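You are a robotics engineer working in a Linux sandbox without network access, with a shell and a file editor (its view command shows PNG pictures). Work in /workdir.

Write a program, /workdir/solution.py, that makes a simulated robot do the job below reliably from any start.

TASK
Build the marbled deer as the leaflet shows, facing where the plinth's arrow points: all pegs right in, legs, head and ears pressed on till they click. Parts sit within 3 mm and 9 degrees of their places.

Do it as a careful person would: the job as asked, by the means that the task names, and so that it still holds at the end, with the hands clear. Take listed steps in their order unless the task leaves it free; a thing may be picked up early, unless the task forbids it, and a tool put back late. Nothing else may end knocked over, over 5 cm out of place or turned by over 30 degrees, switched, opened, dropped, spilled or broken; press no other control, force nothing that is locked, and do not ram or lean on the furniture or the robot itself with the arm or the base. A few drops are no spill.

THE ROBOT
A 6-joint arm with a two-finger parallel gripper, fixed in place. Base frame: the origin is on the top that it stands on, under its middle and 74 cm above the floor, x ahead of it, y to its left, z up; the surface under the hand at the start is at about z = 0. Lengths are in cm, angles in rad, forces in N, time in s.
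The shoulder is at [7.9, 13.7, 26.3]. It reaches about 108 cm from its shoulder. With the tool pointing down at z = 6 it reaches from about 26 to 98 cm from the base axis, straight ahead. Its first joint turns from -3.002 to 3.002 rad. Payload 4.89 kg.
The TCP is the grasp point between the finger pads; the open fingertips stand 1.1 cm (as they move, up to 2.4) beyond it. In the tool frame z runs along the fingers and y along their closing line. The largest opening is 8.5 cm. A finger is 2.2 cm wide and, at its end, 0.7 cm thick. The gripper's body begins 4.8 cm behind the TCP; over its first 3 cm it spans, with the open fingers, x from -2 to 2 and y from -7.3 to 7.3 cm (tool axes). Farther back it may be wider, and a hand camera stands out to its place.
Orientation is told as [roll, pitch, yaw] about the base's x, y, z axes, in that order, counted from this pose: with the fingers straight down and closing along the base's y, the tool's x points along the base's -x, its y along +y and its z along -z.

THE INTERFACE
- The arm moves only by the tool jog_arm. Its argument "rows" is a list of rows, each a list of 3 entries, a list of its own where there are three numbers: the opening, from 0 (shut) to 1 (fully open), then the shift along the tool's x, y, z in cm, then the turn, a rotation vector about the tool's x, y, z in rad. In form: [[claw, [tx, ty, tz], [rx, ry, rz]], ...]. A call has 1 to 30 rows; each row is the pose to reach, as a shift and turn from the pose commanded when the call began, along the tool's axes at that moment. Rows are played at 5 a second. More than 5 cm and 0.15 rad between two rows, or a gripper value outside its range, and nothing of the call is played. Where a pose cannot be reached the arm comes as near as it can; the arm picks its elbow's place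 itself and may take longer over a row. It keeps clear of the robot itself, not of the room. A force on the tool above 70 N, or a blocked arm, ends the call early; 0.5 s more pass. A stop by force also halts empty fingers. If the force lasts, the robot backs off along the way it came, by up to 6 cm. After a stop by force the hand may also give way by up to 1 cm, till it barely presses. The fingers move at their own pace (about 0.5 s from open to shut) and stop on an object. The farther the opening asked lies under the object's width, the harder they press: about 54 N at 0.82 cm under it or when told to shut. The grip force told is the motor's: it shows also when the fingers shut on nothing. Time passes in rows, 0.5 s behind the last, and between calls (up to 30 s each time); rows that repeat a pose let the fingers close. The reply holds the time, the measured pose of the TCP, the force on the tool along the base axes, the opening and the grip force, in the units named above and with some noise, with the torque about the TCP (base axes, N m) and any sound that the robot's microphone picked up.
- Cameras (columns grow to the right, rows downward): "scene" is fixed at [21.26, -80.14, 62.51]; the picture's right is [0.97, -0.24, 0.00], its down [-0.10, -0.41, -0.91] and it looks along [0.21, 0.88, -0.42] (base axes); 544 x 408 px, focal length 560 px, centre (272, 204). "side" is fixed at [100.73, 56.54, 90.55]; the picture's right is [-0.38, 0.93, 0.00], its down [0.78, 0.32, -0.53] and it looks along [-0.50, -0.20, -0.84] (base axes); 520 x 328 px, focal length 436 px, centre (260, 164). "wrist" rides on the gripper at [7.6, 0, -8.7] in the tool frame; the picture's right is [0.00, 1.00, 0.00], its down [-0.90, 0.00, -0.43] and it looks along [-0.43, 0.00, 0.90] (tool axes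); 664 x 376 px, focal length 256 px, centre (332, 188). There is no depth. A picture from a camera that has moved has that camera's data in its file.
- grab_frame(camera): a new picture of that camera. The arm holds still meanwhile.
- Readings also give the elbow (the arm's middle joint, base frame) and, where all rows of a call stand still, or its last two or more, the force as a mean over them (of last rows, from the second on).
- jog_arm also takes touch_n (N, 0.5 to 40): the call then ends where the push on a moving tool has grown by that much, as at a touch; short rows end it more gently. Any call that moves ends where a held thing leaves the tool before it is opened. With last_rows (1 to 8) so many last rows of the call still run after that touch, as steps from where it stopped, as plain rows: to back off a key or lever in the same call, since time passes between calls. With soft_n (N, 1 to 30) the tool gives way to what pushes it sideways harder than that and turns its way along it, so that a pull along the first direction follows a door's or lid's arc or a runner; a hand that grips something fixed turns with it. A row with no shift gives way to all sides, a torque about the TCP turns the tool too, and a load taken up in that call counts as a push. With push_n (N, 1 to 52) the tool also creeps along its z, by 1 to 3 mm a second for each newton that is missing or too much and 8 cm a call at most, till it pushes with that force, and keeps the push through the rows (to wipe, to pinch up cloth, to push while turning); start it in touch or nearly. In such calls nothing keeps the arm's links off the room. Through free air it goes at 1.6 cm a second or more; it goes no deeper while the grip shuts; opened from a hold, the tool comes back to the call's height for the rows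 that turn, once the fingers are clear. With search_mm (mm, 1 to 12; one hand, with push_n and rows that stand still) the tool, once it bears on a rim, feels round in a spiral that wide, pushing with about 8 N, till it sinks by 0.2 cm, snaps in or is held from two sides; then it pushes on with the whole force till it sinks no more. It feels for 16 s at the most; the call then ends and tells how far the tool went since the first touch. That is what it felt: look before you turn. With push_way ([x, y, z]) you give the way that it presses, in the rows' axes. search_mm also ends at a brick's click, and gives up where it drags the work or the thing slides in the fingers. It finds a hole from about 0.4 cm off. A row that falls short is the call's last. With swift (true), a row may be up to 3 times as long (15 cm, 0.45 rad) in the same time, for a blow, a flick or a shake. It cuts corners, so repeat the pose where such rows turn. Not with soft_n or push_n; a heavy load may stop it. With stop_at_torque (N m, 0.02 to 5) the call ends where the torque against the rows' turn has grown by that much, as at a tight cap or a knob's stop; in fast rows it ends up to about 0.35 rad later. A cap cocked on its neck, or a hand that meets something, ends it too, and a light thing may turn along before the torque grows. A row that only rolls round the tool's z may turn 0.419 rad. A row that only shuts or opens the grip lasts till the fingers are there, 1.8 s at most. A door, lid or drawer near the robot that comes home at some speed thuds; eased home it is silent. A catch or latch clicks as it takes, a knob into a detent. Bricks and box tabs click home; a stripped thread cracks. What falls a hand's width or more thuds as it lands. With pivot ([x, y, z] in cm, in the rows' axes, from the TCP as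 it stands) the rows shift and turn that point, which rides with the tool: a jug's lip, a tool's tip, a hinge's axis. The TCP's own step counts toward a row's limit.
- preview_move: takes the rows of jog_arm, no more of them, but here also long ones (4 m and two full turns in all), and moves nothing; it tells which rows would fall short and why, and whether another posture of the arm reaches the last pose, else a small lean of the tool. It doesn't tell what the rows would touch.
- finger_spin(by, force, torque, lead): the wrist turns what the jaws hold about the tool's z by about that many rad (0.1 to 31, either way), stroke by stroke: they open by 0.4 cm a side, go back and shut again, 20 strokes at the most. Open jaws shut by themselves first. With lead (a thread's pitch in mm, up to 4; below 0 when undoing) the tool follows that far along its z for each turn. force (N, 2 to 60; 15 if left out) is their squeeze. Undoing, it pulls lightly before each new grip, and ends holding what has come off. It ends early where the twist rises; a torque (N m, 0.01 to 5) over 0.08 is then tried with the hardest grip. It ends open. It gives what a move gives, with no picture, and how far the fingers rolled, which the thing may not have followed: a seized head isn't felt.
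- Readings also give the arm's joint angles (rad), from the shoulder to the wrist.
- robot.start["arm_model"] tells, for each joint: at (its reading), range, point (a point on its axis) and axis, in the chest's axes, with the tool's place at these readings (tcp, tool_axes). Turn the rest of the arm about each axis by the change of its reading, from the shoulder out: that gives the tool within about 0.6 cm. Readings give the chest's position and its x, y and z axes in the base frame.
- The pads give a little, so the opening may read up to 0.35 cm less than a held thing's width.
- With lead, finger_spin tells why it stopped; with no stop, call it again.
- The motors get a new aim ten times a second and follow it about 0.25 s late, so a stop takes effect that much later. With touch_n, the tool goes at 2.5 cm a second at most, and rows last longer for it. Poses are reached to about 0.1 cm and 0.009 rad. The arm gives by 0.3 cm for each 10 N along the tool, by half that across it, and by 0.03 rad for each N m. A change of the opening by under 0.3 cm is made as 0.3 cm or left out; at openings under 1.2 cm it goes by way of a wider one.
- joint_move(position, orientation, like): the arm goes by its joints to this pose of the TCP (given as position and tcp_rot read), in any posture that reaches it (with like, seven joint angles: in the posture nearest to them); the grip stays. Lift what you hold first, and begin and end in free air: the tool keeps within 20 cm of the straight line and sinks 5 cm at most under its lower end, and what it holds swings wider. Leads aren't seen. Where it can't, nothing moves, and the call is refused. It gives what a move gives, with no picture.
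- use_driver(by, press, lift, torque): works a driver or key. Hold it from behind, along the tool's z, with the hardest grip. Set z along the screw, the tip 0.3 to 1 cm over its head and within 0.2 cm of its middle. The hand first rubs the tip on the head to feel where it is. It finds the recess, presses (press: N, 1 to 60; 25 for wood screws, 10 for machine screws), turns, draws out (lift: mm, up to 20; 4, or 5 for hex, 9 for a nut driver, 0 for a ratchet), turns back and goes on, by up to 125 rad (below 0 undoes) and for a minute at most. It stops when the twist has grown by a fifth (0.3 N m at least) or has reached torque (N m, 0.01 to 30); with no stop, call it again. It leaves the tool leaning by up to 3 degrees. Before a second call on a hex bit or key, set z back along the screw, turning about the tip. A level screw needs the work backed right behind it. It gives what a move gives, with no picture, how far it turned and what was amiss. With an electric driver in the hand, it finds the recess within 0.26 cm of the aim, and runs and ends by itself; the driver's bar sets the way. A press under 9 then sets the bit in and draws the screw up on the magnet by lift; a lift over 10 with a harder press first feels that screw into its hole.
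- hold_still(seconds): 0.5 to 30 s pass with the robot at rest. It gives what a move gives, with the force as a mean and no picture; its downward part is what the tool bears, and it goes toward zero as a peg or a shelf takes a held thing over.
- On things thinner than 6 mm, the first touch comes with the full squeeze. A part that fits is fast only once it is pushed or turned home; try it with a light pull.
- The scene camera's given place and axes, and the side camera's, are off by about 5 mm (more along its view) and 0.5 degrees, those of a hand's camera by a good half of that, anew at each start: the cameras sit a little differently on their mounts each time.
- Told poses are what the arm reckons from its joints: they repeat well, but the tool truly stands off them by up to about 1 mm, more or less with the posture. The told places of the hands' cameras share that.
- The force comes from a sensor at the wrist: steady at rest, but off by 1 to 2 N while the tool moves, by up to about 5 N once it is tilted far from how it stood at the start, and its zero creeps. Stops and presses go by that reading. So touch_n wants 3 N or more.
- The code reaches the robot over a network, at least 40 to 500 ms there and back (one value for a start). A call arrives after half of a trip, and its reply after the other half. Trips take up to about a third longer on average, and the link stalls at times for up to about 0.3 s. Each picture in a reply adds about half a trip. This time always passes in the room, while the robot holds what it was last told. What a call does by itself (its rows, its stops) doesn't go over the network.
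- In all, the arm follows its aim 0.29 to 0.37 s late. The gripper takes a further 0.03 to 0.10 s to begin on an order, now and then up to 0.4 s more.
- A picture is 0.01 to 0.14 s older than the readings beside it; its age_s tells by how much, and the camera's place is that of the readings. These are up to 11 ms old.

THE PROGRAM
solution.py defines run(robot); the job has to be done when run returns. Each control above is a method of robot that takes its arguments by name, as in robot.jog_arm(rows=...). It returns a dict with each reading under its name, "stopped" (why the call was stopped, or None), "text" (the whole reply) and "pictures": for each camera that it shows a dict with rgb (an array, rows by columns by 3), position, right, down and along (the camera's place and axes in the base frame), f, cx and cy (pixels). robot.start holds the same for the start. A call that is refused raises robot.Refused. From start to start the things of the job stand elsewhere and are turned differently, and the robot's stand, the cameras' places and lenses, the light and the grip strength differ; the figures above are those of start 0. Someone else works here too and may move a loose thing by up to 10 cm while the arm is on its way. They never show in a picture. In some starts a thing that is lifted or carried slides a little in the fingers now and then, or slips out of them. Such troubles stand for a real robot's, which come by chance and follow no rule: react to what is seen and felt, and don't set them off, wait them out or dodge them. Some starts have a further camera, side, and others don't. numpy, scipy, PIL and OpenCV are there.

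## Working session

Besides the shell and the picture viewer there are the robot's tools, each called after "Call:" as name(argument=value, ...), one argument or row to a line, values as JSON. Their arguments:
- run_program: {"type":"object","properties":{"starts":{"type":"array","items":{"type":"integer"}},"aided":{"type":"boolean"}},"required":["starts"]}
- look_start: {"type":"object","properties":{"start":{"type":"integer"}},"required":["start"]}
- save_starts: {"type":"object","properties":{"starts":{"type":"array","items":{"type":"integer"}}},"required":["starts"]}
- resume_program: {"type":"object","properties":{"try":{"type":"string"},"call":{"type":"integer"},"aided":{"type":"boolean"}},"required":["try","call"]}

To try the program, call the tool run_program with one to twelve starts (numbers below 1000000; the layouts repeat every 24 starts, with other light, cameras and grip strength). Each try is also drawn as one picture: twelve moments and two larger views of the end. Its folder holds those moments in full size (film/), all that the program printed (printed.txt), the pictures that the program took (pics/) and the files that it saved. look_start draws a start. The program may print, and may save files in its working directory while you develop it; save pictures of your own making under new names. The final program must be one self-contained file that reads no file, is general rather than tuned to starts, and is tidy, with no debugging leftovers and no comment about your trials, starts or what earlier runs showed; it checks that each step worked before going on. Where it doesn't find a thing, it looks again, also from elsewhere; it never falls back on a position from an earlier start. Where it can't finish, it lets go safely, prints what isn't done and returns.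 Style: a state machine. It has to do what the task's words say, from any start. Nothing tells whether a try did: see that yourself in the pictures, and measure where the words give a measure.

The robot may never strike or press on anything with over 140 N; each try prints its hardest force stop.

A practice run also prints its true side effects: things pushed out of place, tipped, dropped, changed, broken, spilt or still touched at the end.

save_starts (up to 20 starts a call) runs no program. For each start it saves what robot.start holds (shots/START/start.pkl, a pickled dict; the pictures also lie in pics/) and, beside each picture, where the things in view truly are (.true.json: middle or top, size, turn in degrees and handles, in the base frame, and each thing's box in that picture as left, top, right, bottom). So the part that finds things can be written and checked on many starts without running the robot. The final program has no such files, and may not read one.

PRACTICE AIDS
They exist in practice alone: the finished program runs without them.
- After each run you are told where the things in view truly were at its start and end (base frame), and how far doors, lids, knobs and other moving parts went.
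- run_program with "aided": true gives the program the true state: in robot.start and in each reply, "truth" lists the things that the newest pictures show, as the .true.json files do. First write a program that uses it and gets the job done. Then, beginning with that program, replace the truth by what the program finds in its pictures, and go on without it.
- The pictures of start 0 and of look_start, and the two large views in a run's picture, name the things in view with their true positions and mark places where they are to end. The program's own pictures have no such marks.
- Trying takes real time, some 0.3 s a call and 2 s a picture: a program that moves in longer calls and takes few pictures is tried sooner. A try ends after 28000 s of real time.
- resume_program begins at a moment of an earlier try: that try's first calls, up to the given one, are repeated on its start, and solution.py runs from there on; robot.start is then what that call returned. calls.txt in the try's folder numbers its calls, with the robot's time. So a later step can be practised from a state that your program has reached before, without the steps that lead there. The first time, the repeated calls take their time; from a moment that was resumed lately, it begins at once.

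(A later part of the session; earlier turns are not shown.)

```bash
cd /workdir; cat dev/src/e_arm.py dev/src/f_hand.py
```

```text
# ---------------------------------------------------------------- the arm's shape and reach

BASE = np.array([6.0, 0.0, 26.3])
UPPER_ARM, FOREARM, SIDE_STEP, WRIST_LINK, HAND_LENGTH = 42.5, 39.2, 13.4, 10.0, 24.2
JOINT_LOW = np.array([-2.9, -1.55, 0.2, -1.05, 0.33, -3.0])
JOINT_HIGH = np.array([2.9, 1.9, 2.78, 4.65, 2.8, 3.0])
HAND_DOWN = np.diag([-1.0, 1.0, -1.0])
FLANGE = np.array([[-1.0, 0, 0], [0, 0, 1], [0, 1, 0]])
FULL_WIDTH = 8.5
STAND = [box((-21, -20, 0), (16.5, 14.5, 10.2), "black"), box((-19.5, -19, 0), (-12.5, -12, 150), "black")]


def about(axis, angles):
    return turn(np.asarray(angles)[..., None] * axis)


def joints(T):
    """Joint angles (elbow up) for one or many hand poses; NaN where it is out of reach."""
    R = T[..., :3, :3]
    wrist = T[..., :3, 3] - HAND_LENGTH * R[..., 2] - BASE
    with np.errstate(invalid="ignore"):
        out = np.sqrt(wrist[..., 0] ** 2 + wrist[..., 1] ** 2 - SIDE_STEP ** 2)
        q1 = np.arctan2(wrist[..., 1], wrist[..., 0]) - np.arctan2(SIDE_STEP, np.nan_to_num(out))
        R = about(Z, -q1) @ R
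        q5 = np.arccos(np.clip(R[..., 1, 2], -1, 1))
        pitch = np.arctan2(-R[..., 0, 2], -R[..., 2, 2])
        x, z = out - WRIST_LINK * np.cos(pitch), wrist[..., 2] + WRIST_LINK * np.sin(pitch)
        q3 = np.arccos((x * x + z * z - UPPER_ARM ** 2 - FOREARM ** 2) / (2 * UPPER_ARM * FOREARM))
    q2 = np.arctan2(x, z) - np.arctan2(FOREARM * np.sin(q3), UPPER_ARM + FOREARM * np.cos(q3))
    roll = about(X, q5) @ about(Y, -pitch) @ R @ FLANGE.T
    return np.stack([q1, q2, q3, q2 + q3 - pitch, q5, np.arctan2(roll[..., 0, 2], roll[..., 0, 0])], -1)


def links(q):
    """For rows of joint angles: hand poses, and shoulder, elbow (two sides) and the three wrist points."""
    swing, pitch = about(Z, q[:, 0]), about(Y, q[:, 1] + q[:, 2] - q[:, 3])
    elbow = about(Y, q[:, 1]) @ (UPPER_ARM * Z)
    wrist = elbow + about(Y, q[:, 1] + q[:, 2]) @ (FOREARM * Z)
    side = SIDE_STEP * Y
    points = np.stack([side + 0 * elbow, elbow + side, elbow, wrist, wrist + side, wrist + side + pitch @ (WRIST_LINK * X)], 1)
    points = BASE + points @ swing.transpose(0, 2, 1)
    T = np.tile(np.eye(4), (len(q), 1, 1))
    T[:, :3, :3] = swing @ pitch @ about(X, -q[:, 4]) @ about(Y, q[:, 5]) @ FLANGE
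    T[:, :3, 3] = points[:, 5] + HAND_LENGTH * T[:, :3, 2]
    return T, points


def tip_reach(width):
    """How far the fingertips stand beyond the TCP: they swing forward as they close."""
    return np.sqrt(5.75 ** 2 - (width / 2 - 0.57) ** 2) - 3.3


@lru_cache(None)
def finger_balls(width):
    """Balls (x, y, z, radius) that fill the two pads, and those that fill the rest of the hand."""
    tip, half = tip_reach(width), width / 2
    pad = [(x, half + 0.35, tip - z, 0.35) for x in (-0.75, 0, 0.75) for z in (0.35, 0.9, 1.6, 2.4, 3.3)]
    pad += [(x, half + y, tip - 0.04, 0.05) for x in (-1.06, 1.06) for y in (0.05, 0.65)]
    rest = [(0, half + 0.7, tip - 1.3, 0.5), (0, half + 0.95, tip - 2.3, 0.75), (0, half + 1.4, tip - 3.5, 1.1), (0, half + 2.3, tip - 5.1, 1.2)]
    for share in (0, 0.4, 0.8):
        y, z = (1 - share) * np.array([half + 0.75, tip - 4.45]) + share * np.array([1.3, -7.75])
        rest += [(x, y, z, 0.75) for x in (-1.25, 0, 1.25)]
    rest += [(0, half / 2 + 3.6, tip / 2 - 7.4, 1.7), (0, 2.0, -6.9, 2.0), (0, 2.4, -9.2, 2.7)]
    pad, rest = (np.r_[balls, np.array(balls) * [1, -1, 1, 1]] for balls in (pad, rest))
    body = [(0, 0, -6.9, 2.1), (8.1, 0, -9.7, 2.4), (5.5, 0, -11.2, 1.3), (-4.5, 0, -9.6, 2.8)]
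    return pad, np.r_[rest, body, [(0, 0, z, 4.4) for z in (-12.5, -15.5, -18.5, -21.5)]]


def hand_balls(width):
    return np.concatenate(finger_balls(round(width, 1)))


def pad_shape(width):
    tip, solids = tip_reach(width), []
    for side in (-1, 1):
        inner, outer = side * (width / 2 + 0.034), side * (width / 2 + 0.7)
        corners = ((1.09, tip - 3.73), (1.09, tip - 0.56), (0.97, tip - 0.17), (0.69, tip))
        lines = [[(1.09, inner, tip - 0.56), (1.09, inner, tip - 3.73), X, -side * Y], [(1.09, outer, tip - 0.56), (1.09, outer, tip - 3.73), X, X],
                 [(1.09, inner, tip - 3.73), (1.09, outer, tip - 3.73), X, X]]
        points = [(u * x, y, z) for u in (-1, 1) for y in (inner, outer) for x, z in corners]
        solids.append(Solid(points, "black", BOX_FACES, lines).at((-0.04, 0, 0)))
    return Shape(solids)


def finger_screens(width):
    """What the hand hides from its own camera."""
    tip = tip_reach(width)
    back = [(0.8, 0.7, 0.3), (0.8, 1.1, 0.7), (1.4, 2.1, 3.0), (1.4, 0.1, 3.7), (2.0, 3.3, 5.0), (2.0, 0.0, 4.2), (2.0, 3.3, 7.0), (2.0, 0.0, 7.0)]
    backs = [Solid([(u * x, side * (width / 2 + y), tip - z) for u in (-1, 1) for x, y, z in back], "black") for side in (-1, 1)]
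    return pad_shape(width).solids + backs + [box((-2.1, -7.3, -8), (2.1, 7.3, -4.7), "black")]


def arm_screens(T):
    """The arm with its hand at T, as it shows in pictures; the hand itself comes last."""
    p = links(np.nan_to_num(joints(T))[None])[1][0]
    rods = [(BASE * [1, 1, 0.3], BASE, 9), (BASE, p[0], 8), (p[0], p[1], 7.5), (p[1], p[2], 7.5), (p[2], p[3], 6), (p[3], p[4], 6), (p[4], p[5], 6)]
    return STAND + [rod(a, b, radius, "black") for a, b, radius in rods] + [rod(p[5], carry(T, -3 * Z), 8, "black")]


def segment_gap(points, start, end):
    start, step = start[:, None], (end - start)[:, None]
    share = np.clip(((points - start) * step).sum(-1) / (step * step).sum(-1), 0, 1)
    return np.linalg.norm(points - start - share[..., None] * step, axis=-1)


def ball_gaps(centres, radii, solids, level=0.0, enough=4.0):
    """The least gap between each row of balls and the solids or that level."""
    least = np.minimum((centres[..., 2] - radii).min(1) - level, enough)
    low, high = centres.min((0, 1)) - radii.max() - enough, centres.max((0, 1)) + radii.max() + enough
    for solid in solids:
        if (solid.middle + solid.radius < low).any() or (solid.middle - solid.radius > high).any():
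            continue
        row, ball = np.nonzero(((centres - solid.middle) ** 2).sum(-1) < (solid.radius + radii + enough) ** 2)
        np.minimum.at(least, row, solid.gap(centres[row, ball]) - radii[ball])
    return least


def placed_balls(poses, balls):
    return balls[:, :3] @ poses[:, :3, :3].transpose(0, 2, 1) + poses[:, None, :3, 3]


def tip_height(poses, width):
    """How high the lowest corner of the fingertips stands."""
    up = poses[..., 2, :]
    return up[..., 3] + up[..., 2] * tip_reach(width) - 1.1 * np.abs(up[..., 0]) - (width / 2 + 0.7) * np.abs(up[..., 1])


def posture_margin(q):
    """How far, in cm, rows of joint angles keep the arm off itself; very low beyond the joints' ranges."""
    valid = ((q >= JOINT_LOW) & (q <= JOINT_HIGH)).all(1)
    T, p = links(np.nan_to_num(q))
    hand = np.array([(0, 0, 0, 5.0), (0, 0, -7, 6.5), (8.1, 0, -9.7, 2.5), (0, 0, -13, 4.4), (0, 0, -19, 4.4)])
    centres = np.concatenate([placed_balls(T, hand), p[:, 4:]], 1)
    radii = np.r_[hand[:, 3], 5.5, 5.5]
    foot = np.broadcast_to(BASE, p[:, 0].shape)
    gaps = [segment_gap(centres, p[:, 0], p[:, 1]) - radii - 8.0, segment_gap(centres, foot * [1, 1, 0.3], foot) - radii - 9.0,
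            segment_gap(centres[:, :5], p[:, 2], p[:, 3]) - radii[:5] - 5.5]
    return np.where(valid, np.concatenate(gaps, 1).min(1), -99.0)


def clearance(poses, balls, solids, level=0.0):
    """For hand poses: the least gap to the solids and to that level, with the arm's gaps counted 1.5 cm short."""
    poses = np.asarray(poses).reshape(-1, 4, 4)
    q = joints(poses)
    gap = np.minimum(posture_margin(q), 4.0)
    some = np.flatnonzero(gap > -50)
    if len(some):
        p = links(q[some])[1]
        chain = np.concatenate([np.linspace(p[:, a], p[:, b], n, axis=1) for a, b, n in ((0, 1, 6), (2, 3, 8), (3, 4, 3), (4, 5, 3))], 1)
        chain = np.concatenate([chain, 1.4 * p[:, 5:] - 0.4 * p[:, 4:5], 1.3 * p[:, 3:4] - 0.3 * p[:, 4:5]], 1)
        radii = np.r_[[8.0] * 6, [6.0] * 8, [5.6] * 6, 4.6, 5.0] + 1.5
        gap[some] = np.min([gap[some], ball_gaps(chain[:, 2:], radii[2:], solids + STAND),
                            ball_gaps(placed_balls(poses[some], balls), balls[:, 3], solids + STAND, level)], 0)
    return gap


def straight(A, B, length=2.0, angle=0.1):
    """Poses on the straight way from A to B, without A."""
    d = twist(A, B)
    n = int(np.ceil(max(np.linalg.norm(d[:3]) / length, np.linalg.norm(d[3:]) / angle, 1e-6)))
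    return [A @ frame(d[:3] * k / n, d[3:] * k / n) for k in range(1, n + 1)]


def by_joints(A, B):
    """Poses on the way from A to B on which the joints turn evenly and the height changes evenly."""
    qa, qb = joints(A), joints(B)
    n = int(max(apart(A, B)[0] / 2.5, np.abs(qb - qa).max() / 0.08)) + 1
    poses = links(np.linspace(qa, qb, n + 1)[1:])[0]
    poses[:, :3, 3] = np.linspace(polar(A[:3, 3]), polar(B[:3, 3]), n + 1)[1:]
    radius, bearing = poses[:, 0, 3].copy(), poses[:, 1, 3].copy()
    poses[:, 0, 3], poses[:, 1, 3] = BASE[0] + radius * np.cos(bearing), radius * np.sin(bearing)
    return list(poses)


def polar(p):
    return np.array([np.hypot(p[0] - BASE[0], p[1]), np.arctan2(p[1], p[0] - BASE[0]), p[2]])


def upright(T, height):
    """The hand pointing straight down over T, at that height, with its roll kept."""
    z = T[:3, 2]
    axis = np.cross(z, -Z)
    R = turn(axis / max(np.linalg.norm(axis), 1e-9) * np.arccos(np.clip(-z[2], -1, 1))) @ T[:3, :3]
    return frame((T[0, 3], T[1, 3], height), R)


def detours(T, count, chance):
    """Poses near T that a way may lead through: some above it, and some at random."""
    radius, bearing, height = polar(T[:3, 3])
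    inward = np.array([np.cos(bearing), np.sin(bearing), 0]) * (np.clip(radius, 45, 70) - radius)
    poses = [T @ frame(-Z * back) for back in (3, 7)] + [shifted(T, Z * up) for up in (2, 5, 9, 14, 20, 28)]
    poses += [shifted(upright(T, height + up), inward * share) for up in (5, 12, 22, 34) for share in (0.4, 1)]
    for _ in range(count):
        shift = chance.uniform([-1, -1, -0.2], [1, 1, 1.6]) * chance.choice([6, 12, 22])
        start = T if chance.random() < 0.5 else upright(T, height)
        poses.append(frame(T[:3, 3] + shift, turn(chance.normal(0, 1, 3) * [0.15, 0.15, 0.7]) @ start[:3, :3]))
    return poses


def route(A, B, balls, solids, floor=0.0):
    """Poses that lead from A to B clear of everything and, away from the ends, above floor; or None."""
    end_gaps, ends = clearance([A, B], balls, solids), np.array([A[:3, 3], B[:3, 3]])

    def free(poses):
        places = np.array(poses)[:, None, :3, 3]
        needed = np.minimum((end_gaps - 0.2 + 0.25 * np.linalg.norm(places - ends, axis=2)).min(1), 2.0)
        lowest = np.minimum((ends[:, 2] - 4 + np.linalg.norm((places - ends)[..., :2], axis=2)).min(1), floor)
        return (places[:, 0, 2] >= lowest) & (clearance(poses, balls, solids) >= needed)

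    def leg(P, Q):
        distance, angle = apart(P, Q)
        poses = straight(P, Q) if angle < 0.6 and distance < 15 else by_joints(P, Q)
        smooth = (np.abs(np.diff(joints(np.array([P] + poses)), axis=0)) < 0.5).all()
        return poses if smooth and free(poses).all() else None

    if end_gaps.min() < -50:
        return None
    chance = np.random.default_rng(0)
    for count in (0, 25):
        nodes = detours(A, count, chance) + detours(B, count, chance)
        nodes = np.array([A, B] + list(itertools.compress(nodes, free(nodes))))
        q, places = joints(nodes), nodes[:, :3, 3]
        lengths = 2 + np.linalg.norm(places[:, None] - places, axis=2) + 8 * np.linalg.norm(q[:, None] - q, axis=2)
        legs = {}
        while len(legs) < 350:
            before = dijkstra(lengths, indices=1, return_predecessors=True)[1]
            if before[0] < 0:
                break
            poses, here = [], 0
            while here != 1:
                key = here, before[here]
                if key not in legs:
                    legs[key] = leg(nodes[here], nodes[before[here]])
                if legs[key] is None:
                    lengths[key] = lengths[key[::-1]] = 0
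                    break
                poses, here = poses + legs[key], before[here]
            else:
                return poses
    return None
# ---------------------------------------------------------------- driving the robot

class Trouble(Exception):
    """A step did not go as planned."""


class NoWay(Trouble):
    """The hand can't get to a pose; it has not moved."""


def tool_pose(reading):
    return frame(reading["position"], Rotation.from_euler("xyz", reading["tcp_rot"]).as_matrix() @ HAND_DOWN)


def camera_pose(picture):
    u, _, v = np.linalg.svd(np.c_[picture["right"], picture["down"], picture["along"]])
    return frame(picture["position"], u @ v)


class Hand:
    """The robot's controls, in terms of hand poses in the base frame."""

    def __init__(self, robot):
        self.robot, self.reading = robot, robot.start
        self.pose = self.aim = tool_pose(robot.start)
        self.camera = Camera(inverse(self.pose) @ camera_pose(robot.start["pictures"]["wrist"]))
        self.fixed_cameras = [name for name in robot.start["pictures"] if name != "wrist"]
        self.opening = FULL_WIDTH
        self.clicks = 0

    @property
    def width(self):
        return float(np.clip(self.reading["width"], 0, FULL_WIDTH))

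    @property
    def holds(self):
        return self.width > self.opening + 0.3

    def note(self, reading):
        self.reading, self.pose = reading, tool_pose(reading)
        heard = reading["text"].partition("heard:")[2]
        self.clicks += "snap" in heard or "click" in heard

    def play(self, poses, rest=0, **options):
        """Goes through the poses and rests at the last; returns why it stopped early, or None."""
        poses = list(poses) + [poses[-1]] * rest
        while poses:
            rows, last = [], np.zeros(6)
            while poses and len(rows) < 30 and np.linalg.norm(last[3:]) < 1.5:
                goal = twist(self.aim, poses[0])
                n = int(np.ceil(max(np.linalg.norm(goal[:3] - last[:3]) / 4.8, np.linalg.norm(goal[3:] - last[3:]) / 0.145, 1e-6)))
                last = last + (goal - last) / n
                rows.append([self.opening / FULL_WIDTH, last[:3].tolist(), last[3:].tolist()])
                poses = poses[n == 1:]
            self.note(self.robot.jog_arm(rows=rows, **options))
            stopped = self.reading["stopped"] or ("out of reach" if "out of reach" in self.reading["text"] else None)
            if stopped and "on the row's line" in stopped:
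                way = self.aim[:3, :3] @ unit(last[:3])
                self.aim = shifted(self.aim, way * ((self.pose - self.aim)[:3, 3] @ way))
            elif stopped or "push_n" in options:
                self.aim = self.pose
            else:
                self.aim = self.aim @ frame(last[:3], last[3:])
            if stopped and "left the tool" in stopped:
                raise Trouble("the part slipped out of the fingers")
            if stopped:
                return stopped
        return None

    def go(self, poses):
        """A move through free air."""
        stopped = self.play(poses)
        if stopped:
            raise Trouble(f"a move was cut short: {stopped}")
        if apart(self.aim, self.pose)[0] > 0.3:
            self.aim = self.pose

    def move(self, T, pace=2.0):
        self.go(straight(self.aim, T, pace))

    def settle(self, T, pace=1.0):
        """Goes to T and takes out what the arm falls short of it."""
        self.move(T, pace)
        distance, angle = apart(self.pose, T)
        if distance > 0.08 or angle > 0.012:
            self.go([T @ inverse(self.pose) @ self.aim])

    def feel(self, shift, force, pace):
        """Moves straight by the shift until it meets that force; returns whether it did."""
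        return self.play(straight(self.aim, shifted(self.aim, shift), pace), touch_n=force) is not None

    def touch_down(self, width):
        """Lowers the open fingers to the table, and lifts them by as much as they swing forward in closing to that width."""
        self.feel(-Z * (tip_height(self.pose, self.width) + 0.2), 3, 0.06)
        log("touched down", tip_height(self.pose, self.width))
        swing = tip_height(self.pose, self.width) - tip_height(self.pose, width)
        self.move(shifted(self.aim, Z * (self.pose[2, 3] - self.aim[2, 3] + max(swing, 0) + 0.02)))

    def push(self, way, force, rows, **options):
        """Presses along a way with that force."""
        self.play([self.aim], rest=rows, push_n=force, push_way=(way @ self.aim[:3, :3]).tolist(), **options)

    def rest(self):
        """The force on the tool as it stands still."""
        self.play([self.aim], rest=2)
        return np.array(self.reading.get("mean force", self.reading["force"]))

    def set_opening(self, width, gently=False):
        width = float(np.clip(width, 0, FULL_WIDTH))
        if gently:
            steps = np.linspace(self.opening, width, int(abs(width - self.opening) / 0.35) + 2)[1:]
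            self.note(self.robot.jog_arm(rows=[[w / FULL_WIDTH, [0, 0, 0], [0, 0, 0]] for w in steps[-28:]]))
        self.opening = width
        self.play([self.aim], rest=1)

    def look(self):
        picture = self.robot.grab_frame(camera="wrist")["pictures"]["wrist"]
        self.pose = camera_pose(picture) @ inverse(self.camera.told)
        view = View(picture, self.pose, self.camera, [solid.moved(self.pose) for solid in finger_screens(self.width)])
        view.bare = view.moved(inverse(self.pose))
        return view

    def look_from(self, name):
        picture = self.robot.grab_frame(camera=name)["pictures"][name]
        return View(picture, camera_pose(picture), Camera(np.eye(4)), arm_screens(self.pose))
```

```bash
cd /workdir; cat dev/src/b_parts.py dev/src/g_grasps.py
```

```text
# ---------------------------------------------------------------- the parts
# Each is modelled as it stands in the deer: z up, its front toward -y.

def side_socket(size, middle, level, half, way):
    """The mouth of a level socket in a blob of this size (a, b, c, power) whose middle is at that height."""
    a, b, c, power = size
    across, deep = (a, b) if way[1] else (b, a)
    points = []
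    for u, v in half * np.array([(1, -1), (1, 0), (1, 1), (0, 1), (-1, 1), (-1, 0), (-1, -1), (0, -1)]):
        full = (1 - abs((level + v - middle) / c) ** power) ** (2 / power)
        points.append(way * deep * np.sqrt(full - (u / across) ** 2) + np.cross(Z, way) * u + Z * (level + v))
    return Mark(points, way, "hole")


def soft_cylinder(radius, low, high, colour, edge=0.06):
    small = radius - edge
    return lathe([(small, small, low), (radius, radius, low + edge), (radius, radius, high - edge), (small, small, high)], colour, 24)


def plinth_shape():
    disc = lathe([(6.49, 6.49, 0), (6.49, 6.49, 1.26), (6.11, 6.11, 1.64)], "black", 64)
    pegs = [peg(0.45, 1.56, "black", root=0).at((side * 2.1, 0, 1.64)) for side in (-1, 1)]
    return Shape([disc] + pegs, [Mark([[0, -5.94, 1.66], [1.34, -3.98, 1.66], [-1.34, -3.98, 1.66]], Z, "pink")])


def leg_shape():
    shin = blob(1.806, 2.013, 2.8, "blue", 4.24, -0.739, 0.822, rims=(0, -1)).at((0, 0, 2.07))
    pin = lathe([(0.5, 0.5, 4.37), (0.5, 0.5, 5.66), (0.4, 0.4, 5.76)], "white", 20)
    toes = [blob(0.76, 1.0, 0.7, "black", 4.7, -0.92, n=24).at((side * 0.68, -1.96, 0.645)) for side in (-1, 1)]
    return Shape([shin, pin] + toes, [Mark(square(0.464), -Z, "hole")])


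def body_shape():
    size, middle = (4.11, 2.81, 4.0, 2.756), 2.88
    belly = ring(1.51, 1.243, 0, 16)
    belly = np.c_[belly[:, 0], -2.81 * np.sqrt(1 - (belly[:, 0] / 4.11) ** 2 - np.abs(belly[:, 1] / 4.0) ** 2.756), belly[:, 1] + 2.91]
    trunk = blob(*size[:3], "pink", size[3], -middle / size[2], n=48).at((0, 0, middle))
    sockets = [side_socket(size, middle, 2.19, 0.46, Y)] + [side_socket(size, middle, 4.29, 0.46, way) for way in (X, -X)]
    return Shape([trunk, peg(0.605, 2.55, "white").at((0, 0, 6.6))], sockets + [Mark(belly, -Y, "white")])


def head_shape():
    size, middle = (4.505, 2.9, 3.52, 2.77), 3.16
    solids = [blob(*size[:3], "pink", size[3], -middle / size[2], n=48).at((0, 0, middle))]
    marks = [side_socket(size, middle, 2.4, 0.46, -Y)]
    for side in (-1, 1):
        for x, z in ((3.2, 6.515), (1.25, 6.77)):
            solids.append(soft_cylinder(0.835, z - 1.8, z, "pink", 0.08).at((side * x, 0, 0)))
            marks.append(Mark(square(0.364, z) + side * x * X, Z, "hole"))
        solids.append(blob(0.38, 0.295, 0.487, "black", n=16).at((side * 1.88, -2.523, 4.28)))
    return Shape(solids, marks)


def arm_shape():
    return Shape([blob(1.15, 1.293, 2.47, "blue", 2.97).at((0, 0, 2.783)),
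                  peg(0.455, 1.556, "white").at((-1.1, 0, 3.973), -Y * np.pi / 2),
                  blob(0.885, 1.05, 0.776, "black", 3.13, -0.856, n=24).at((0, 0, 0.664))])


def muzzle_shape():
    return Shape([blob(1.796, 1.11, 1.356, "white", 2.87, -0.86).at((0, 0, 1.165)),
                  peg(0.455, 1.63, "white").at((0, 1.0, 1.17), -X * np.pi / 2),
                  blob(0.634, 0.372, 0.441, "black", n=24).at((0, -1.012, 1.567))])


def tail_shape():
    return Shape([blob(1.104, 1.259, 1.16, "white", 2.465, -0.673).at((0, 0, 0.781)),
                  peg(0.455, 1.64, "white").at((0, -1.1, 0.973), X * np.pi / 2)])


def collar_shape():
    lens = lathe([(radius, radius, z) for radius, z in ((2.1, 0), (2.49, 0.19), (2.49, 0.66), (1.8, 0.79), (0.8, 0.89))], "teal", 48)
    disc = Solid(lens.points, "teal", lines=rim(ring(2.49, 2.49, 0.66, 48), Z))
    bell = blob(0.568, 0.568, 0.568, "gold", low=-0.95, n=24).at((0, -2.906, 0.547))
    return Shape([disc, bell], [Mark(square(0.615, 0.89), Z, "gap"), Mark(square(0.615), -Z, "gap")])


def leaf_frame(side):
    return frame((side * 1.195, 0, 1.715), side * 0.73 * Y)


def ear_shape(side):
    leaf = leaf_frame(side)
    patch = ring(0.537, 1.28, 0, 16)
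    return Shape([blob(1.055, 0.61, 1.99, "blue").moved(leaf), peg(0.356, 1.13, "white", root=0).at(axes=X * np.pi),
                  soft_cylinder(0.653, 0, 0.68, "blue"), blob(0.6, 0.22, 1.35, "white", n=24).at((0, -0.45, 0.12)).moved(leaf)],
                 [Mark(np.c_[patch[:, 0], np.full(16, -0.515), patch[:, 1] + 0.25], -Y, "white").moved(leaf)])


def antler_shape():
    rods = [((0, 0.55), (0, 2.97), 0.482), ((0, 2.97), (1.217, 5.64), 0.492),
            ((0.05, 3.368), (2.018, 4.126), 0.409), ((0.643, 4.02), (-0.283, 5.642), 0.412)]
    solids = [rod((a[0], 0, a[1]), (b[0], 0, b[1]), radius, "gold") for a, b, radius in rods]
    return Shape([solids[0], peg(0.356, 1.2, "white", root=0).at(axes=X * np.pi), soft_cylinder(0.68, 0, 0.5, "gold")] + solids[1:])


def block_shape():
    rails = [Solid(box((-12, front, 0), (12, back, top), "wood").points, "wood", BOX_FACES,
                   rim(np.array([[12, front, top], [12, back, top], [-12, back, top], [-12, front, top]]), Z))
             for front, back, top in ((-5.19, -1.19, 2.36), (1.32, 5.32, 1.96))]
    return Shape(rails + [box((-12, -1.5, 0), (12, 1.6, 0.4), "wood")], [Mark(ring(1.372, 1.372, 2.36, 24) + (side * 6, -3.19, 0), Z, "hole") for side in (-1, 1)])


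def leaflet_shape():
    profile = [(-9.84, 0), (5.3, 26.1), (5.6, 25.9), (-9.3, 0)]
    faces = np.r_[BOX_FACES, [unit([0, -1, 0.58]), unit([0, 1, -0.58])]]
    return Shape([Solid([(x, y, z) for x in (-21, 21) for y, z in profile], "white", faces)])


SHAPES = {"plinth": plinth_shape(), "leg": leg_shape(), "body": body_shape(), "head": head_shape(), "arm": arm_shape(),
          "muzzle": muzzle_shape(), "tail": tail_shape(), "collar": collar_shape(), "left ear": ear_shape(1),
          "right ear": ear_shape(-1), "antler": antler_shape(), "block": block_shape(), "leaflet": leaflet_shape()}

# A step puts a part of that kind at its seat on the part of an earlier step. It goes in along way
# (the part's axes), for depth cm from where peg and socket meet; some parts click at the end.
Step = namedtuple("Step", "name kind onto seat way depth clicks")
HALF_TURN = Z * np.pi
STEPS = [
    Step("left leg", "leg", "plinth", frame((2.1, 0, 1.64)), -Z, 1.56, True),
    Step("right leg", "leg", "plinth", frame((-2.1, 0, 1.64)), -Z, 1.56, True),
    Step("body", "body", "plinth", frame((0, 0, 6.03)), -Z, 1.39, False),
    Step("left arm", "arm", "body", frame((5.15, 0, 0.317)), -X, 1.55, False),
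    Step("right arm", "arm", "body", frame((-5.15, 0, 0.317), HALF_TURN), -X, 1.55, False),
    Step("tail", "tail", "body", frame((0, 4.0, 1.217)), -Y, 1.55, False),
    Step("collar", "collar", "body", frame((0, 0, 6.65)), -Z, 2.5, False),
    Step("head", "head", "body", frame((0, 0, 7.5)), -Z, 1.65, True),
    Step("left ear", "left ear", "head", frame((3.2, 0, 6.515)), -Z, 1.13, True),
    Step("right ear", "right ear", "head", frame((-3.2, 0, 6.515)), -Z, 1.13, True),
    Step("left antler", "antler", "head", frame((1.25, 0, 6.77)), -Z, 1.2, False),
    Step("right antler", "antler", "head", frame((-1.25, 0, 6.77), HALF_TURN), -Z, 1.2, False),
    Step("muzzle", "muzzle", "head", frame((0, -4.08, 1.23)), Y, 1.45, False),
]
# ---------------------------------------------------------------- grasps

# hand: the hand's pose in the part's axes; width: the part's width between the pads; centre: the point between them
Grasp = namedtuple("Grasp", "hand width centre cost")
PICK_PLAY, RELEASE_PLAY, SHOVE_WIDTH = 1.2, 0.8, 0.8
MOST_LEAN = 1.05
SPARE = 4.0


def pinches(kind):
    """The ways to pinch a part: a point in the pinched solid (None for the whole part), the closing line, and a cost."""
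    def fan(point, axis, angles, cost):
        return [(point, turn(axis * np.radians(a)) @ (Y if axis is X else X), cost) for a in angles]

    if kind == "leg":
        return [((0, 0, 2.7), Y, 0), ((0, 0, 2.4), X, 0.5), (None, Z, SPARE)] + fan((0, 0, 2.7), Z, (30, 60, 120, 150), 2)
    if kind == "body":
        return fan((0, 0, 8.3), Z, (0, 90), 0) + [((0, 0, 3.2), Y, 1.5)] + fan((0, 0, 3.2), X, (-25, 25), SPARE)
    if kind == "head":
        return [((0, 0, 3.4), Y, 0), (None, Z, SPARE)] + fan((0, 0, 3.2), X, (20, 45, 60, 75, 105, 120, 135, 160), SPARE)
    if kind == "arm":
        return ([((0, 0, 3.6), Y, 0), ((0, 0, 2.8), Y, 1), (None, Z, SPARE)] + fan((0, 0, 2.8), Z, (70, 110), 2)
                + fan((0, 0, 2.1), Z, (0, 20, 40, 140, 160), SPARE) + fan((-2.0, 0, 3.97), X, (0, 90), SPARE))
    if kind in ("muzzle", "tail"):
        middle, on_peg = ((0, 0, 1.2), (0, 2.0, 1.17)) if kind == "muzzle" else ((0, 0, 0.9), (0, -2.1, 0.97))
        return [(middle, X, 0), (middle, Z, 1), (None, Y, SPARE)] + fan(middle, Y, (25, 50, 130, 155), SPARE) + fan(on_peg, Y, (0, 90), SPARE)
    if kind == "collar":
        return [((0, 0, 0.43), X, 0), (None, Y, SPARE)] + fan((0, 0, 0.43), Z, (25, 50, 130, 155), 0.5) + [((x, 1.2, 0.43), Z, SPARE) for x in (-1.3, 1.3)]
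    if kind == "antler":
        return ([((0.55, 0, 4.5), Y, 0), ((1.0, 0, 5.15), turn(Y * 0.43) @ X, 2)] + fan((0, 0, 1.9), Z, (0, 90), 1) + fan((0, 0, 1.9), Z, (25, 155), 2)
                + fan(None, Y, (0, 105), SPARE) + fan((0, 0, -0.6), Z, (0, 90), SPARE))
    side = 1 if kind == "left ear" else -1
    middle, leaf = carry(leaf_frame(side), (0, 0, 0.1)), leaf_frame(side)[:3, :3]
    return ([(middle, Y, 0), (None, unit([side * 0.57, 0, 1]), SPARE)] + fan((0, 0, -0.6), Z, (0, 90), SPARE)
            + [(middle, leaf @ turn(Z * roll) @ X, 0.3 + abs(roll)) for roll in (0, -0.2, 0.2)]
            + [(middle, leaf @ turn(Y * yaw) @ X, SPARE) for yaw in (-0.25, 0.25)] + [(middle, leaf @ turn(Z * roll) @ X, SPARE) for roll in (-0.5, 0.5, -1.2, 1.2)])


@lru_cache(None)
def grasps(kind):
    """Every grasp of a part in which only the pads touch it, and do so well within their faces."""
    shape, found = SHAPES[kind], []
    for centre, line, cost in pinches(kind):
        points = shape.points if centre is None else min(shape.solids, key=lambda solid: solid.gap(np.array(centre))).points
        ends = [points[side * points @ line > (side * points @ line).max() - 0.003] for side in (-1, 1)]
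        contacts = np.array([end.mean(0) if centre is None else np.clip(centre, end.min(0), end.max(0)) for end in ends])
        width, centre = np.ptp(points @ line), contacts.mean(0)
        cost += 20 * max(0.99 - unit(contacts[1] - contacts[0]) @ line, 0)
        first = Z if abs(line[2]) < 0.5 else Y
        first = unit(first - line * (first @ line))
        hands, costs = [], []
        for angle, sign in itertools.product(np.radians(np.arange(0, 360, 10)), (1, -1)):
            z = turn(line * angle) @ first
            x = np.cross(sign * line, z)
            for depth, aside in itertools.product((0.2, 0.32, 0.44, 0.56, 0.8, 1.2), (0, -0.4, 0.4, -0.75, 0.75)):
                tip = centre + z * depth + x * aside
                margin = min(((tip - contacts) @ z).min(), 1.1 - np.abs((tip - contacts) @ x).max())
                if margin > 0.12:
                    hands.append(frame(tip - z * tip_reach(width), np.c_[x, sign * line, z]))
                    costs.append(cost + 4 * ramp(margin, 0.4, 0.0) ** 2 + 0.8 * (1.2 - depth) ** 2 + 1.8 * aside ** 2)
        if hands:
            pad, rest = (ball_gaps(placed_balls(np.array(hands), balls), balls[:, 3], shape.solids, -np.inf, 0.2) for balls in finger_balls(round(width + 0.1, 1)))
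            found += [Grasp(hands[i], width, centre, costs[i]) for i in np.flatnonzero((pad > -0.06) & (rest > 0.1))]
    return found


def lean(poses):
    return np.arccos(np.clip(-poses[..., 2, 2], -1, 1))


def least_clearance(poses, moves, balls, solids, needed):
    """The least clearance of each pose over the moves; a pose is dropped once it has less than needed."""
    gap = np.full(len(poses), np.inf)
    for move in moves:
        some = np.flatnonzero(gap >= needed)
        if len(some):
            gap[some] = np.minimum(gap[some], clearance(move(poses[some]), balls, solids, -0.5))
    return gap


def backed_off(distance):
    return lambda poses: poses @ frame(-Z * distance)


def offset_by(shift):
    return lambda poses: frame(shift) @ poses


def grasp_costs(options, part_pose, solids, play, moves, most_lean):
    """What it costs to hold a part at that pose with each grasp, having opened by play; inf where it can't be."""
    hands = part_pose @ np.array([g.hand for g in options])
    widths = np.round([g.width for g in options], 1)
    gap = np.full(len(options), -1.0)
    for width in set(widths):
        some = np.flatnonzero((widths == width) & (lean(hands) < most_lean) & (tip_height(hands, width) > -0.02))
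        opened = min(width + play, FULL_WIDTH)
        shut = least_clearance(hands[some], [backed_off(0)] + moves, hand_balls(width), solids, 0.08)
        gap[some] = shut
        some = some[shut >= 0.08]
        gap[some] = np.minimum(gap[some], least_clearance(hands[some], map(backed_off, (0, 1.2, 2.5, 4)), hand_balls(opened), solids, 0.08))
    q = np.nan_to_num(joints(hands))
    strain = 2 * ramp(q[:, 2], 0.6, 0.2) + ramp(np.abs(q[:, 4] - np.pi / 2), 0.9, 1.25) + ramp(np.abs(q[:, 5]), 2.8, 3.0)
    return np.where(gap >= 0.08, 1.2 * lean(hands) ** 2 + 1.5 * ramp(gap, 0.5, 0.0) ** 2 + strain, np.inf)


def pick_costs(options, pose, solids):
    return grasp_costs(options, pose, solids, PICK_PLAY, [offset_by(Z * 1.5), offset_by(Z * 3)], MOST_LEAN)


def seat_costs(options, pose, step, solids, coming_in=True):
    moves = [offset_by(-pose[:3, :3] @ step.way * (step.depth + more)) for more in (0, 2)]
    return grasp_costs(options, pose, solids, RELEASE_PLAY if coming_in else PICK_PLAY, moves * coming_in, 1.65)


def ranked(options, costs, most=None):
    """The grasps that can be, cheapest first, with their costs; of like grasps only the best."""
    best = {}
    for i in np.argsort(costs)[:np.isfinite(costs).sum()]:
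        best.setdefault(options[i].hand[:3, :3].round(2).tobytes(), options[i]._replace(cost=costs[i]))
    return list(best.values())[:most]


def alike(one, other):
    return (one.hand[:3, :3] * other.hand[:3, :3]).sum() > 2.85


def own_costs(options):
    return np.array([grasp.cost for grasp in options])


def overhang(options, kind, downs):
    """For each grasp and each way down in the part's axes: the hand's lean, and how far it reaches below the part."""
    hands, widths = np.array([g.hand for g in options]), np.array([g.width for g in options])
    lowest = np.zeros((len(options), len(downs)))
    for width in set(widths):
        shut, opened = hand_balls(width), hand_balls(min(width + PICK_PLAY, FULL_WIDTH))
        balls = np.r_[shut[shut[:, 3] < 0.1], opened[opened[:, 3] > 0.4] + [0, 0, 0, 0.1]]
        lowest[widths == width] = [(carry(hand, balls[:, :3]) @ downs.T + balls[:, 3:]).max(0) for hand in hands[widths == width]]
    return np.arccos(np.clip(hands[:, :3, 2] @ downs.T, -1, 1)), lowest - (SHAPES[kind].points @ downs.T).max(0)


def releases(options, kind):
    """For each grasp and each rest: what it costs to let the part go so that it comes to that rest, and the way down in which to."""
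    rests, ends = settling(kind)
    leans, below = overhang(options, kind, DOWNS)
    safety = np.where(ends[:, None] != ends, BETWEEN, np.pi).min(1)
    costs = 1.2 * leans ** 2 + 2.5 * BETWEEN[np.arange(len(ends)), np.take(rests, ends)] + 6 * ramp(safety, 0.4, 0.1) + 4 * np.maximum(below, 0)
    costs[(leans > MOST_LEAN - 0.01) | (below > 0.8)] = np.inf
    costs = np.stack([np.where(ends == rest, costs, np.inf) for rest in range(len(rests))], 1)
    return costs.min(2), costs.argmin(2)


def onward_costs(options, kind, to_seat):
    """For each rest: the cost of getting the part from there to its seat, and the grasps that do it in one go."""
    leans, below = overhang(options, kind, DOWNS[settling(kind)[0]])
    picks = np.where((leans < MOST_LEAN) & (below < 0.02), own_costs(options)[:, None] + 1.2 * leans ** 2, np.inf).T
    costs, hops = (picks + to_seat).min(1), np.full((len(picks), len(picks)), np.inf)
    for rest, pick in enumerate(picks):
        firsts = ranked(options, pick, 150)
        if firsts:
            hops[rest] = 3 + (own_costs(firsts)[:, None] + releases(firsts, kind)[0]).min(0)
    for _ in range(3):
        costs = np.minimum(costs, (hops + costs).min(1))
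    return costs, [ranked(options, np.where(np.isfinite(pick), pick + to_seat, np.inf), 25) for pick in picks]


def stopover(part, options, to_pick, to_seat, spots, solids):
    """Where to set a part down for a new grasp: the cost, that pose, and the grasps that take it there."""
    kind, best = part.kind, (np.inf, None, [])
    firsts = ranked(options, own_costs(options) + to_pick, 200)
    if not firsts:
        return best
    onward, seconds = onward_costs(options, kind, to_seat)
    costs, downs = releases(firsts, kind)
    totals = own_costs(firsts)[:, None] + costs + onward
    for rest in np.argsort(totals.min(0))[:3]:
        for first in np.argsort(totals[:, rest])[:12:4]:
            if totals[first, rest] >= best[0]:
                continue
            down, now = DOWNS[downs[first, rest]], -part.pose[2, :3]
            down = now if down @ now > 0.95 and underside(kind, part.pose) < 0.25 else down
            release = on_table(kind, levelled(down), max(overhang([firsts[first]], kind, down[None])[1].max(), 0))
            rested = on_table(kind, levelled(release[:3, :3] @ DOWNS[settling(kind)[0][rest]]) @ release[:3, :3])
            for spot, yaw in itertools.product(spots, np.radians(np.arange(0, 360, 45))):
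                place = frame(spot, Z * yaw)
                there = own_costs(firsts) + pick_costs(firsts, place @ release, solids)
                total = totals[first, rest] + there[first] - firsts[first].cost
                if total < best[0]:
                    total += min(pick_costs(seconds[rest], place @ rested, solids).min(), 4) if seconds[rest] else 0
                    best = min(best, (total, place @ release, ranked(firsts, there)), key=lambda plan: plan[0])
    return best


def shoves(part, solids, home):
    """Ways to push a part to where it has more room, best first: the hand's pose behind it, and the shift."""
    points = carry(part.pose, np.concatenate([solid.points[::1 + len(solid.points) // 60] for solid in part.shape.solids]))
    level, bulk = max(underside(part.kind, part.pose), 0), part.solids[0].middle
    near = [solid for solid in solids + STAND if solid.gap(bulk) < 30 and solid.points[:, 2].max() > level + 0.5]

    def room(where):
        return min([solid.gap(where).min() for solid in near], default=np.inf)

    plans, least = [], min(room(points), 0.1) - 0.12
    for way in turn(np.radians(np.arange(0, 360, 10))[:, None] * Z) @ X:
        free = list(itertools.takewhile(lambda length: room(points + way * length) > least, range(1, 12)))
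        for length in free[2::2]:
            end = bulk + way * length
            worth = min(room(points + way * length), 3) + 0.25 * min(room(end + 12 * Z), 12) - 0.2 * max(polar(end)[0] - 85, 0)
            plans.append((0.08 * length + 0.02 * np.linalg.norm(end - home) - worth, way, length))
    for _, way, length in sorted(plans, key=lambda plan: plan[0]):
        across, hands, costs = np.cross(Z, way), [], []
        behind = bulk + way * (((points - bulk) @ way).min() - 2.1)
        for x, pitch, roll in itertools.product((way, -way, across, -across), np.linspace(-0.6, 0.6, 5), np.linspace(-0.6, 0.6, 7)):
            R = turn(way * roll) @ turn(across * pitch) @ np.c_[x, np.cross(x, Z), -Z]
            T = frame(behind - R[:, 2] * tip_reach(SHOVE_WIDTH), R)
            for aside in np.linspace(-1, 1, 5):
                hands.append(shifted(T, across * aside + Z * (level + 0.15 - tip_height(T, SHOVE_WIDTH))))
                costs.append(abs(pitch) + 2 * abs(roll) + abs(aside) + 0.5 * abs(x @ across))
        hands, shift, balls = np.array(hands), way * (length + 1.0), hand_balls(SHOVE_WIDTH)
        gaps = least_clearance(hands, map(backed_off, (0, 2, 4)), balls, solids + part.solids, 0.1)
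        gaps = np.minimum(gaps, least_clearance(hands, [offset_by(shift * share) for share in (1, 0.75, 0.5, 0.25)], balls, solids, 0.1))
        if gaps.max() >= 0.1:
            yield hands[np.argmin(np.where(gaps >= 0.1, costs, np.inf))], shift
```

```bash
cd /workdir; for s in 50 71; do echo "--- $s"; awk '/===== head/{p=1} p' runs/020_start$s/log.txt | cut -c1-170 | head -40; done
```

```text
--- 50
[326] ===== head 822
[331] inspect head 0.841 [ 0.    0.    1.   -0.03] [('head', 0.8, 1.0)]
[333] inspect head 0.814 [ 0.    0.    1.   -0.04] [('head', 0.76, 1.0)]
[334] grasp 0.1 width 5.795 line [0. 1. 0.] along [ 0.2  0.  -1. ] lean 0.176
[335] before grip 0.883 376.0 [-0.008 -0.016  0.015]
[339] gripped -0.175
[341] in hand 0.868 [-0.152  0.033 -0.021  0.004 -0.003  0.004]
[342]    ! stopped in row 6: the held thing left the tool; the commanded pose is now the me []
[342] TROUBLE aim the part slipped out of the fingers
[353] spot pink [ 7. 25.  4.] [('head', 0.76, -0.1), ('head', 0.73, -0.1)]
[357] inspect head 0.827 [-0.03  1.   -0.07  2.91] [('head', 0.78, -0.1)]
[359] inspect head 0.805 [-0.03  1.   -0.07  2.9 ] [('head', 0.78, -0.1)]
[363] inspect head 0.816 [-0.03  1.   -0.07  2.91] [('head', 0.79, -0.1)]
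[365] inspect head 0.792 [-0.03  1.   -0.07  2.91] [('head', 0.77, -0.1)]
[365] stopover inf 12.456 [0.49 0.05 0.87 1.51]
[367] grasp 6.5 width 7.112 line [-0.   0.3 -1. ] along [-0.6 -0.7 -0.2] lean 0.793
[368] before grip 0.926 239.0 [ 0.079  0.001 -0.013]
[372] touched down -0.07
[375] gripped -0.082
[377] in hand 0.862 [-0.015  0.066  0.054 -0.033  0.099  0.032]
[380] in hand 0.889 [-0.014 -0.012  0.036 -0.015 -0.011 -0.024]
[389] inspect head 0.091 [ 0.   -0.    1.    0.01] [('head', 0.08, 1.0)]
[389] TROUBLE examine the head can't be made out where it was
[397] spot pink [27. 39.  4.] [('head', 0.6, -0.1), ('head', 0.6, -0.1)]
[401] inspect head 0.692 [ 0.04  1.   -0.07  2.92] [('head', 0.65, -0.1)]
[404] inspect head 0.699 [ 0.03  1.   -0.07  2.88] [('head', 0.67, -0.1)]
[408] inspect head 0.687 [ 0.03  1.   -0.06  2.85] [('head', 0.67, -0.1)]
[410] inspect head 0.71 [ 0.04  1.   -0.06  2.85] [('head', 0.68, -0.1)]
[410] stopover inf 8.34 [-0.21  0.1   0.97  0.73]
[412] grasp 6.2 width 7.251 line [-0.   0.5 -0.9] along [ 0.2 -0.9 -0.5] lean 0.621
[413] before grip 0.695 240.0 [-0.044  0.006  0.035]
[417] touched down -0.18
[420] gripped -0.181
[422] in hand 0.819 [-0.053  0.041  0.064 -0.023  0.007  0.007]
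[425] in hand 0.837 [-0.01   0.027 -0.031 -0.021  0.02   0.015]
[434] inspect head 0.788 [ 0.    0.    1.   -0.04] [('head', 0.73, 1.0)]
[436] inspect head 0.741 [ 0.    0.    1.   -0.04] [('head', 0.67, 1.0)]
[440] inspect head 0.78 [ 0.    0.    1.   -0.06] [('head', 0.73, 1.0)]
[444] grasp 0.0 width 5.795 line [0. 1. 0.] along [ 0.  0. -1.] lean 0.003
[445] before grip 0.836 403.0 [ 0.024 -0.003  0.006]
--- 71
[354] ===== head 724
[358] inspect head 0.892 [0.   0.   1.   0.03] [('head', 0.83, 1.0)]
[362] inspect head 0.871 [0.   0.   1.   0.02] [('head', 0.83, 1.0)]
[366] inspect head 0.88 [0.   0.   1.   0.01] [('head', 0.82, 1.0)]
[370] grasp 0.1 width 5.795 line [0. 1. 0.] along [ 0.2  0.  -1. ] lean 0.177
[371] before grip 0.909 383.0 [-0.008 -0.022  0.018]
[376] gripped -0.135
[378] in hand 0.89 [-0.065  0.017  0.009 -0.002  0.004  0.006]
[385] in hand 0.807 [-0.055 -0.021  0.017  0.009 -0.007 -0.005]
[385] deer 0.913 995.0 [ 0.002 -0.011 -0.053  0.004  0.     0.002]
[389] in hand 0.858 [ 0.051  0.011 -0.015 -0.008  0.005  0.009]
[389] deer 0.909 1429.0 [ 0.011 -0.016 -0.043  0.004 -0.     0.002]
[394] touch 4 1.318 [-0.169  0.245  1.6  ]
[397] touch 6 1.278 [-0.349  0.119  2.15 ]
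[400] touch 8 1.248 [-0.203  0.308  2.7  ]
[403] touch 10 1.228 [-1.136  1.073  3.681]
[405] touch None 1.228 [-1.362  0.87   3.981]
[408] touch 12 1.068 [-0.209 -0.075 -1.65 ]
[415] in hand 0.847 [ 0.001  0.002 -0.013 -0.001 -0.     0.   ]
[415] deer 0.279 1000.0 [ 0.017  0.01  -0.011 -0.001 -0.001 -0.002]
[415] TROUBLE aim the deer is not as it should be
[427] spot pink [39. 42.  4.] [('head', 0.13, 1.0), ('head', 0.13, 1.0)]
[427] spot pink [32. 43.  5.] [('head', 0.08, 1.0), ('head', 0.06, 1.0)]
[429] spot pink [26. 52.  4.] [('head', 0.04, 1.0), ('head', 0.04, 1.0)]
[431] spot white [61. 52.  2.] [('muzzle', 0.13, 0.3), ('muzzle', 0.12, -0.5)]
[433] spot white [67. 70.  2.] [('muzzle', 0.12, -0.0), ('muzzle', 0.12, 0.3)]
[433] search [31. 23.  1.] ['head']
[437] spot pink [35. 45.  5.] [('head', 0.18, -0.9), ('head', 0.17, -0.9)]
[437] search [19. 55.  1.] ['head']
[442] spot pink [43. 38.  5.] [('head', 0.24, 1.0), ('head', 0.28, -0.9)]
[442] search [35. 75.  1.] ['head']
[446] spot pink [37. 46.  5.] [('head', 0.18, 1.0), ('head', 0.18, 1.0)]
[446] search [19. 75.  1.] ['head']
[450] search [ 3. 31.  1.] ['head']
[454] search [67. 79.  1.] ['head']
[459] search [23. 91.  1.] ['head']
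[464] search [-13.  71.   1.] ['head']
[469] search [-5. 99.  1.] ['head']
[476] TROUBLE choose the head is not in sight
[482] spot pink [40. 42.  5.] [('head', 0.12, 1.0), ('head', 0.11, 1.0)]
```

```bash
cd /workdir; awk '/===== head/{p=1} p' runs/020_start50/log.txt | cut -c1-170 | sed -n 41,64p; sed -n 389,410p runs/020_start71/calls.log | cut -c1-330; cat dev/sheet.py
```

```text
[449] gripped -0.175
[451] in hand 0.873 [-0.001  0.029 -0.022  0.     0.002  0.003]
[457] in hand 0.866 [ 0.015  0.001 -0.022 -0.002 -0.002 -0.   ]
[457] deer 0.915 848.0 [ 0.108  0.045  0.014  0.004 -0.002 -0.001]
[460] in hand 0.851 [ 0.003 -0.     0.004  0.     0.001  0.001]
[460] deer 0.916 1155.0 [ 0.116  0.045  0.018  0.004 -0.003 -0.   ]
[464] touch 4 1.254 [ 0.774 -0.136  1.237]
[467] touch 6 1.204 [ 0.357 -0.222  2.009]
[470] touch 8 1.174 [ 0.239 -0.201  2.389]
[473] touch 10 1.144 [ 0.071 -0.229  2.96 ]
[475] touch None 1.154 [ 0.041 -0.198  3.04 ]
[478] touch 12 0.944 [ 0.213 -0.103 -1.381]
[485] in hand 0.816 [-0.001 -0.001 -0.01   0.     0.     0.002]
[485] deer 0.331 841.0 [ 0.105  0.048  0.018  0.001 -0.002  0.002]
[485] TROUBLE aim the deer is not as it should be
[497] spot pink [25. 44.  4.] [('head', 0.24, -0.9), ('head', 0.23, -0.9)]
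[502] spot pink [12. 57.  5.] [('head', 0.14, 1.0), ('head', 0.13, 1.0)]
[502] spot pink [10. 57.  5.] [('head', 0.13, 1.0), ('head', 0.13, 1.0)]
[502] spot pink [31. 41.  5.] [('head', 0.23, -0.0), ('head', 0.21, -1.0)]
[502] spot pink [ 4. 62.  4.] [('head', 0.11, 1.0), ('head', 0.08, 1.0)]
[502] spot pink [30. 47.  5.] [('head', 0.25, -0.9), ('head', 0.19, 1.0)]
[502] spot pink [ 4. 50.  4.] [('head', 0.09, 1.0), ('head', 0.09, 1.0)]
[502] spot pink [17. 56.  5.] [('head', 0.02, 1.0), ('head', 0.02, 1.0)]
[502] spot blue [26. 39.  3.] [('right ear', 0.29, 0.5), ('left ear', 0.23, 0.5)]
[556] t=1308.8 jog_arm 11  p=[36.83, 62.06, 18.14] F=[0.3, -1.2, -0.1] M=[0.13, 0.07, 0.0] w=8.5 g=0.0  
[558] t=1315.7 jog_arm 10  p=[60.72, 58.29, 21.41] F=[-0.1, -0.7, -0.1] M=[0.04, 0.01, 0.0] w=8.5 g=0.0  
[560] t=1320.6 jog_arm 20  p=[53.63, 55.08, 21.36] F=[-0.2, -0.9, -0.5] M=[0.08, 0.01, -0.01] w=8.5 g=0.0  
[561] t=1322.1 jog_arm 4  p=[52.25, 54.36, 21.31] F=[0.4, -0.8, -0.4] M=[0.05, 0.09, 0.01] w=8.5 g=0.1  
[563] t=1326.6 jog_arm 13  p=[20.43, 57.53, 22.01] F=[0.9, -1.6, -0.8] M=[0.14, 0.13, -0.1] w=8.5 g=0.1  
[565] t=1330.2 jog_arm 13  p=[19.31, 44.79, 19.22] F=[0.0, 0.4, 0.1] M=[-0.11, 0.05, 0.0] w=8.5 g=0.2  
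[567] t=1348.2 jog_arm 13  p=[16.75, 66.76, 13.41] F=[0.1, -0.9, 0.2] M=[0.07, 0.04, 0.01] w=8.5 g=0.0  
[569] t=1353.5 jog_arm 21  p=[17.16, 68.73, 16.43] F=[0.4, -1.3, -0.3] M=[0.14, 0.07, 0.0] w=8.5 g=0.0  
[570] t=1355.4 jog_arm 6  p=[17.29, 69.15, 13.41] F=[-0.5, -0.7, 0.0] M=[0.05, -0.04, 0.01] w=8.5 g=0.1  
[572] t=1368.1 jog_arm 22  p=[45.98, 24.0, 21.59] F=[1.0, -2.0, -0.8] M=[0.18, 0.13, 0.01] w=8.5 g=0.1  
[573] t=1369.0 jog_arm 1  p=[46.01, 21.91, 21.96] F=[1.1, -1.9, -0.5] M=[0.18, 0.15, 0.0] w=8.5 g=0.0  
[575] t=1371.5 jog_arm 8  p=[52.66, 10.46, 19.22] F=[-0.4, 0.1, 0.0] M=[-0.07, -0.01, -0.01] w=8.5 g=0.0  
[577] t=1378.5 jog_arm 21  p=[44.64, 60.26, 21.17] F=[-0.1, -0.8, -0.5] M=[0.1, 0.02, 0.03] w=8.5 g=0.1  
[578] t=1380.4 jog_arm 6  p=[32.68, 73.67, 21.78] F=[-0.4, -0.9, -0.2] M=[0.1, 0.0, 0.04] w=8.5 g=0.0  
[580] t=1383.5 jog_arm 11  p=[45.11, 72.82, 19.04] F=[-0.5, 0.0, 0.0] M=[-0.06, -0.06, 0.0] w=8.5 g=0.1  
[582] t=1390.7 jog_arm 22  p=[13.52, 30.01, 21.67] F=[1.2, -1.1, -0.4] M=[0.08, 0.15, -0.08] w=8.5 g=0.0  
[583] t=1391.8 jog_arm 2  p=[11.81, 25.64, 21.94] F=[1.1, -1.4, -1.1] M=[0.09, 0.15, -0.08] w=8.5 g=0.0  
[585] t=1397.3 jog_arm 23  p=[18.31, 26.39, 19.93] F=[0.4, -0.6, -0.4] M=[0.02, 0.06, -0.03] w=8.5 g=0.0  
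[586] t=1399.8 jog_arm 9  p=[21.07, 26.34, 19.15] F=[-0.3, -0.5, -0.1] M=[0.01, -0.02, 0.01] w=8.5 g=0.0  
[588] t=1407.0 jog_arm 19  p=[17.14, 73.19, 21.75] F=[-0.2, -0.4, 0.3] M=[0.01, 0.03, 0.04] w=8.5 g=0.1  
[590] t=1410.1 jog_arm 11  p=[29.58, 75.65, 19.29] F=[0.0, -0.2, -0.4] M=[-0.02, 0.02, -0.01] w=8.5 g=0.1  
[592] t=1418.0 jog_arm 21  p=[-3.1, 36.81, 22.22] F=[0.8, -1.8, -0.6] M=[0.19, 0.11, 0.05] w=8.5 g=0.0  
#!/usr/bin/env python3
"""sheet.py run [first last] : stacks the snapshots"""
import sys,glob,cv2,numpy as np,os
run=glob.glob(f'/workdir/runs/{sys.argv[1]}*')[0]; a,b=(int(sys.argv[2]),int(sys.argv[3])) if len(sys.argv)>3 else (0,9999)
pat=sys.argv[4].split(',') if len(sys.argv)>4 else ['']
tiles=[]
for f in sorted(glob.glob(run+'/s[0-9]*.jpg')):
    if a<=int(os.path.basename(f)[1:5])<=b and any(p in f for p in pat):
        im=cv2.imread(f); tiles+=[im[:,i:i+280] for i in range(0,im.shape[1],280)]
n=5; tiles=tiles[:20]; o=np.zeros(((len(tiles)+n-1)//n*280,n*280,3),np.uint8)
for k,t in enumerate(tiles): o[k//n*280:k//n*280+280,k%n*280:k%n*280+280]=t
cv2.imwrite('/tmp/sheet.png',o); print(len(tiles))
```

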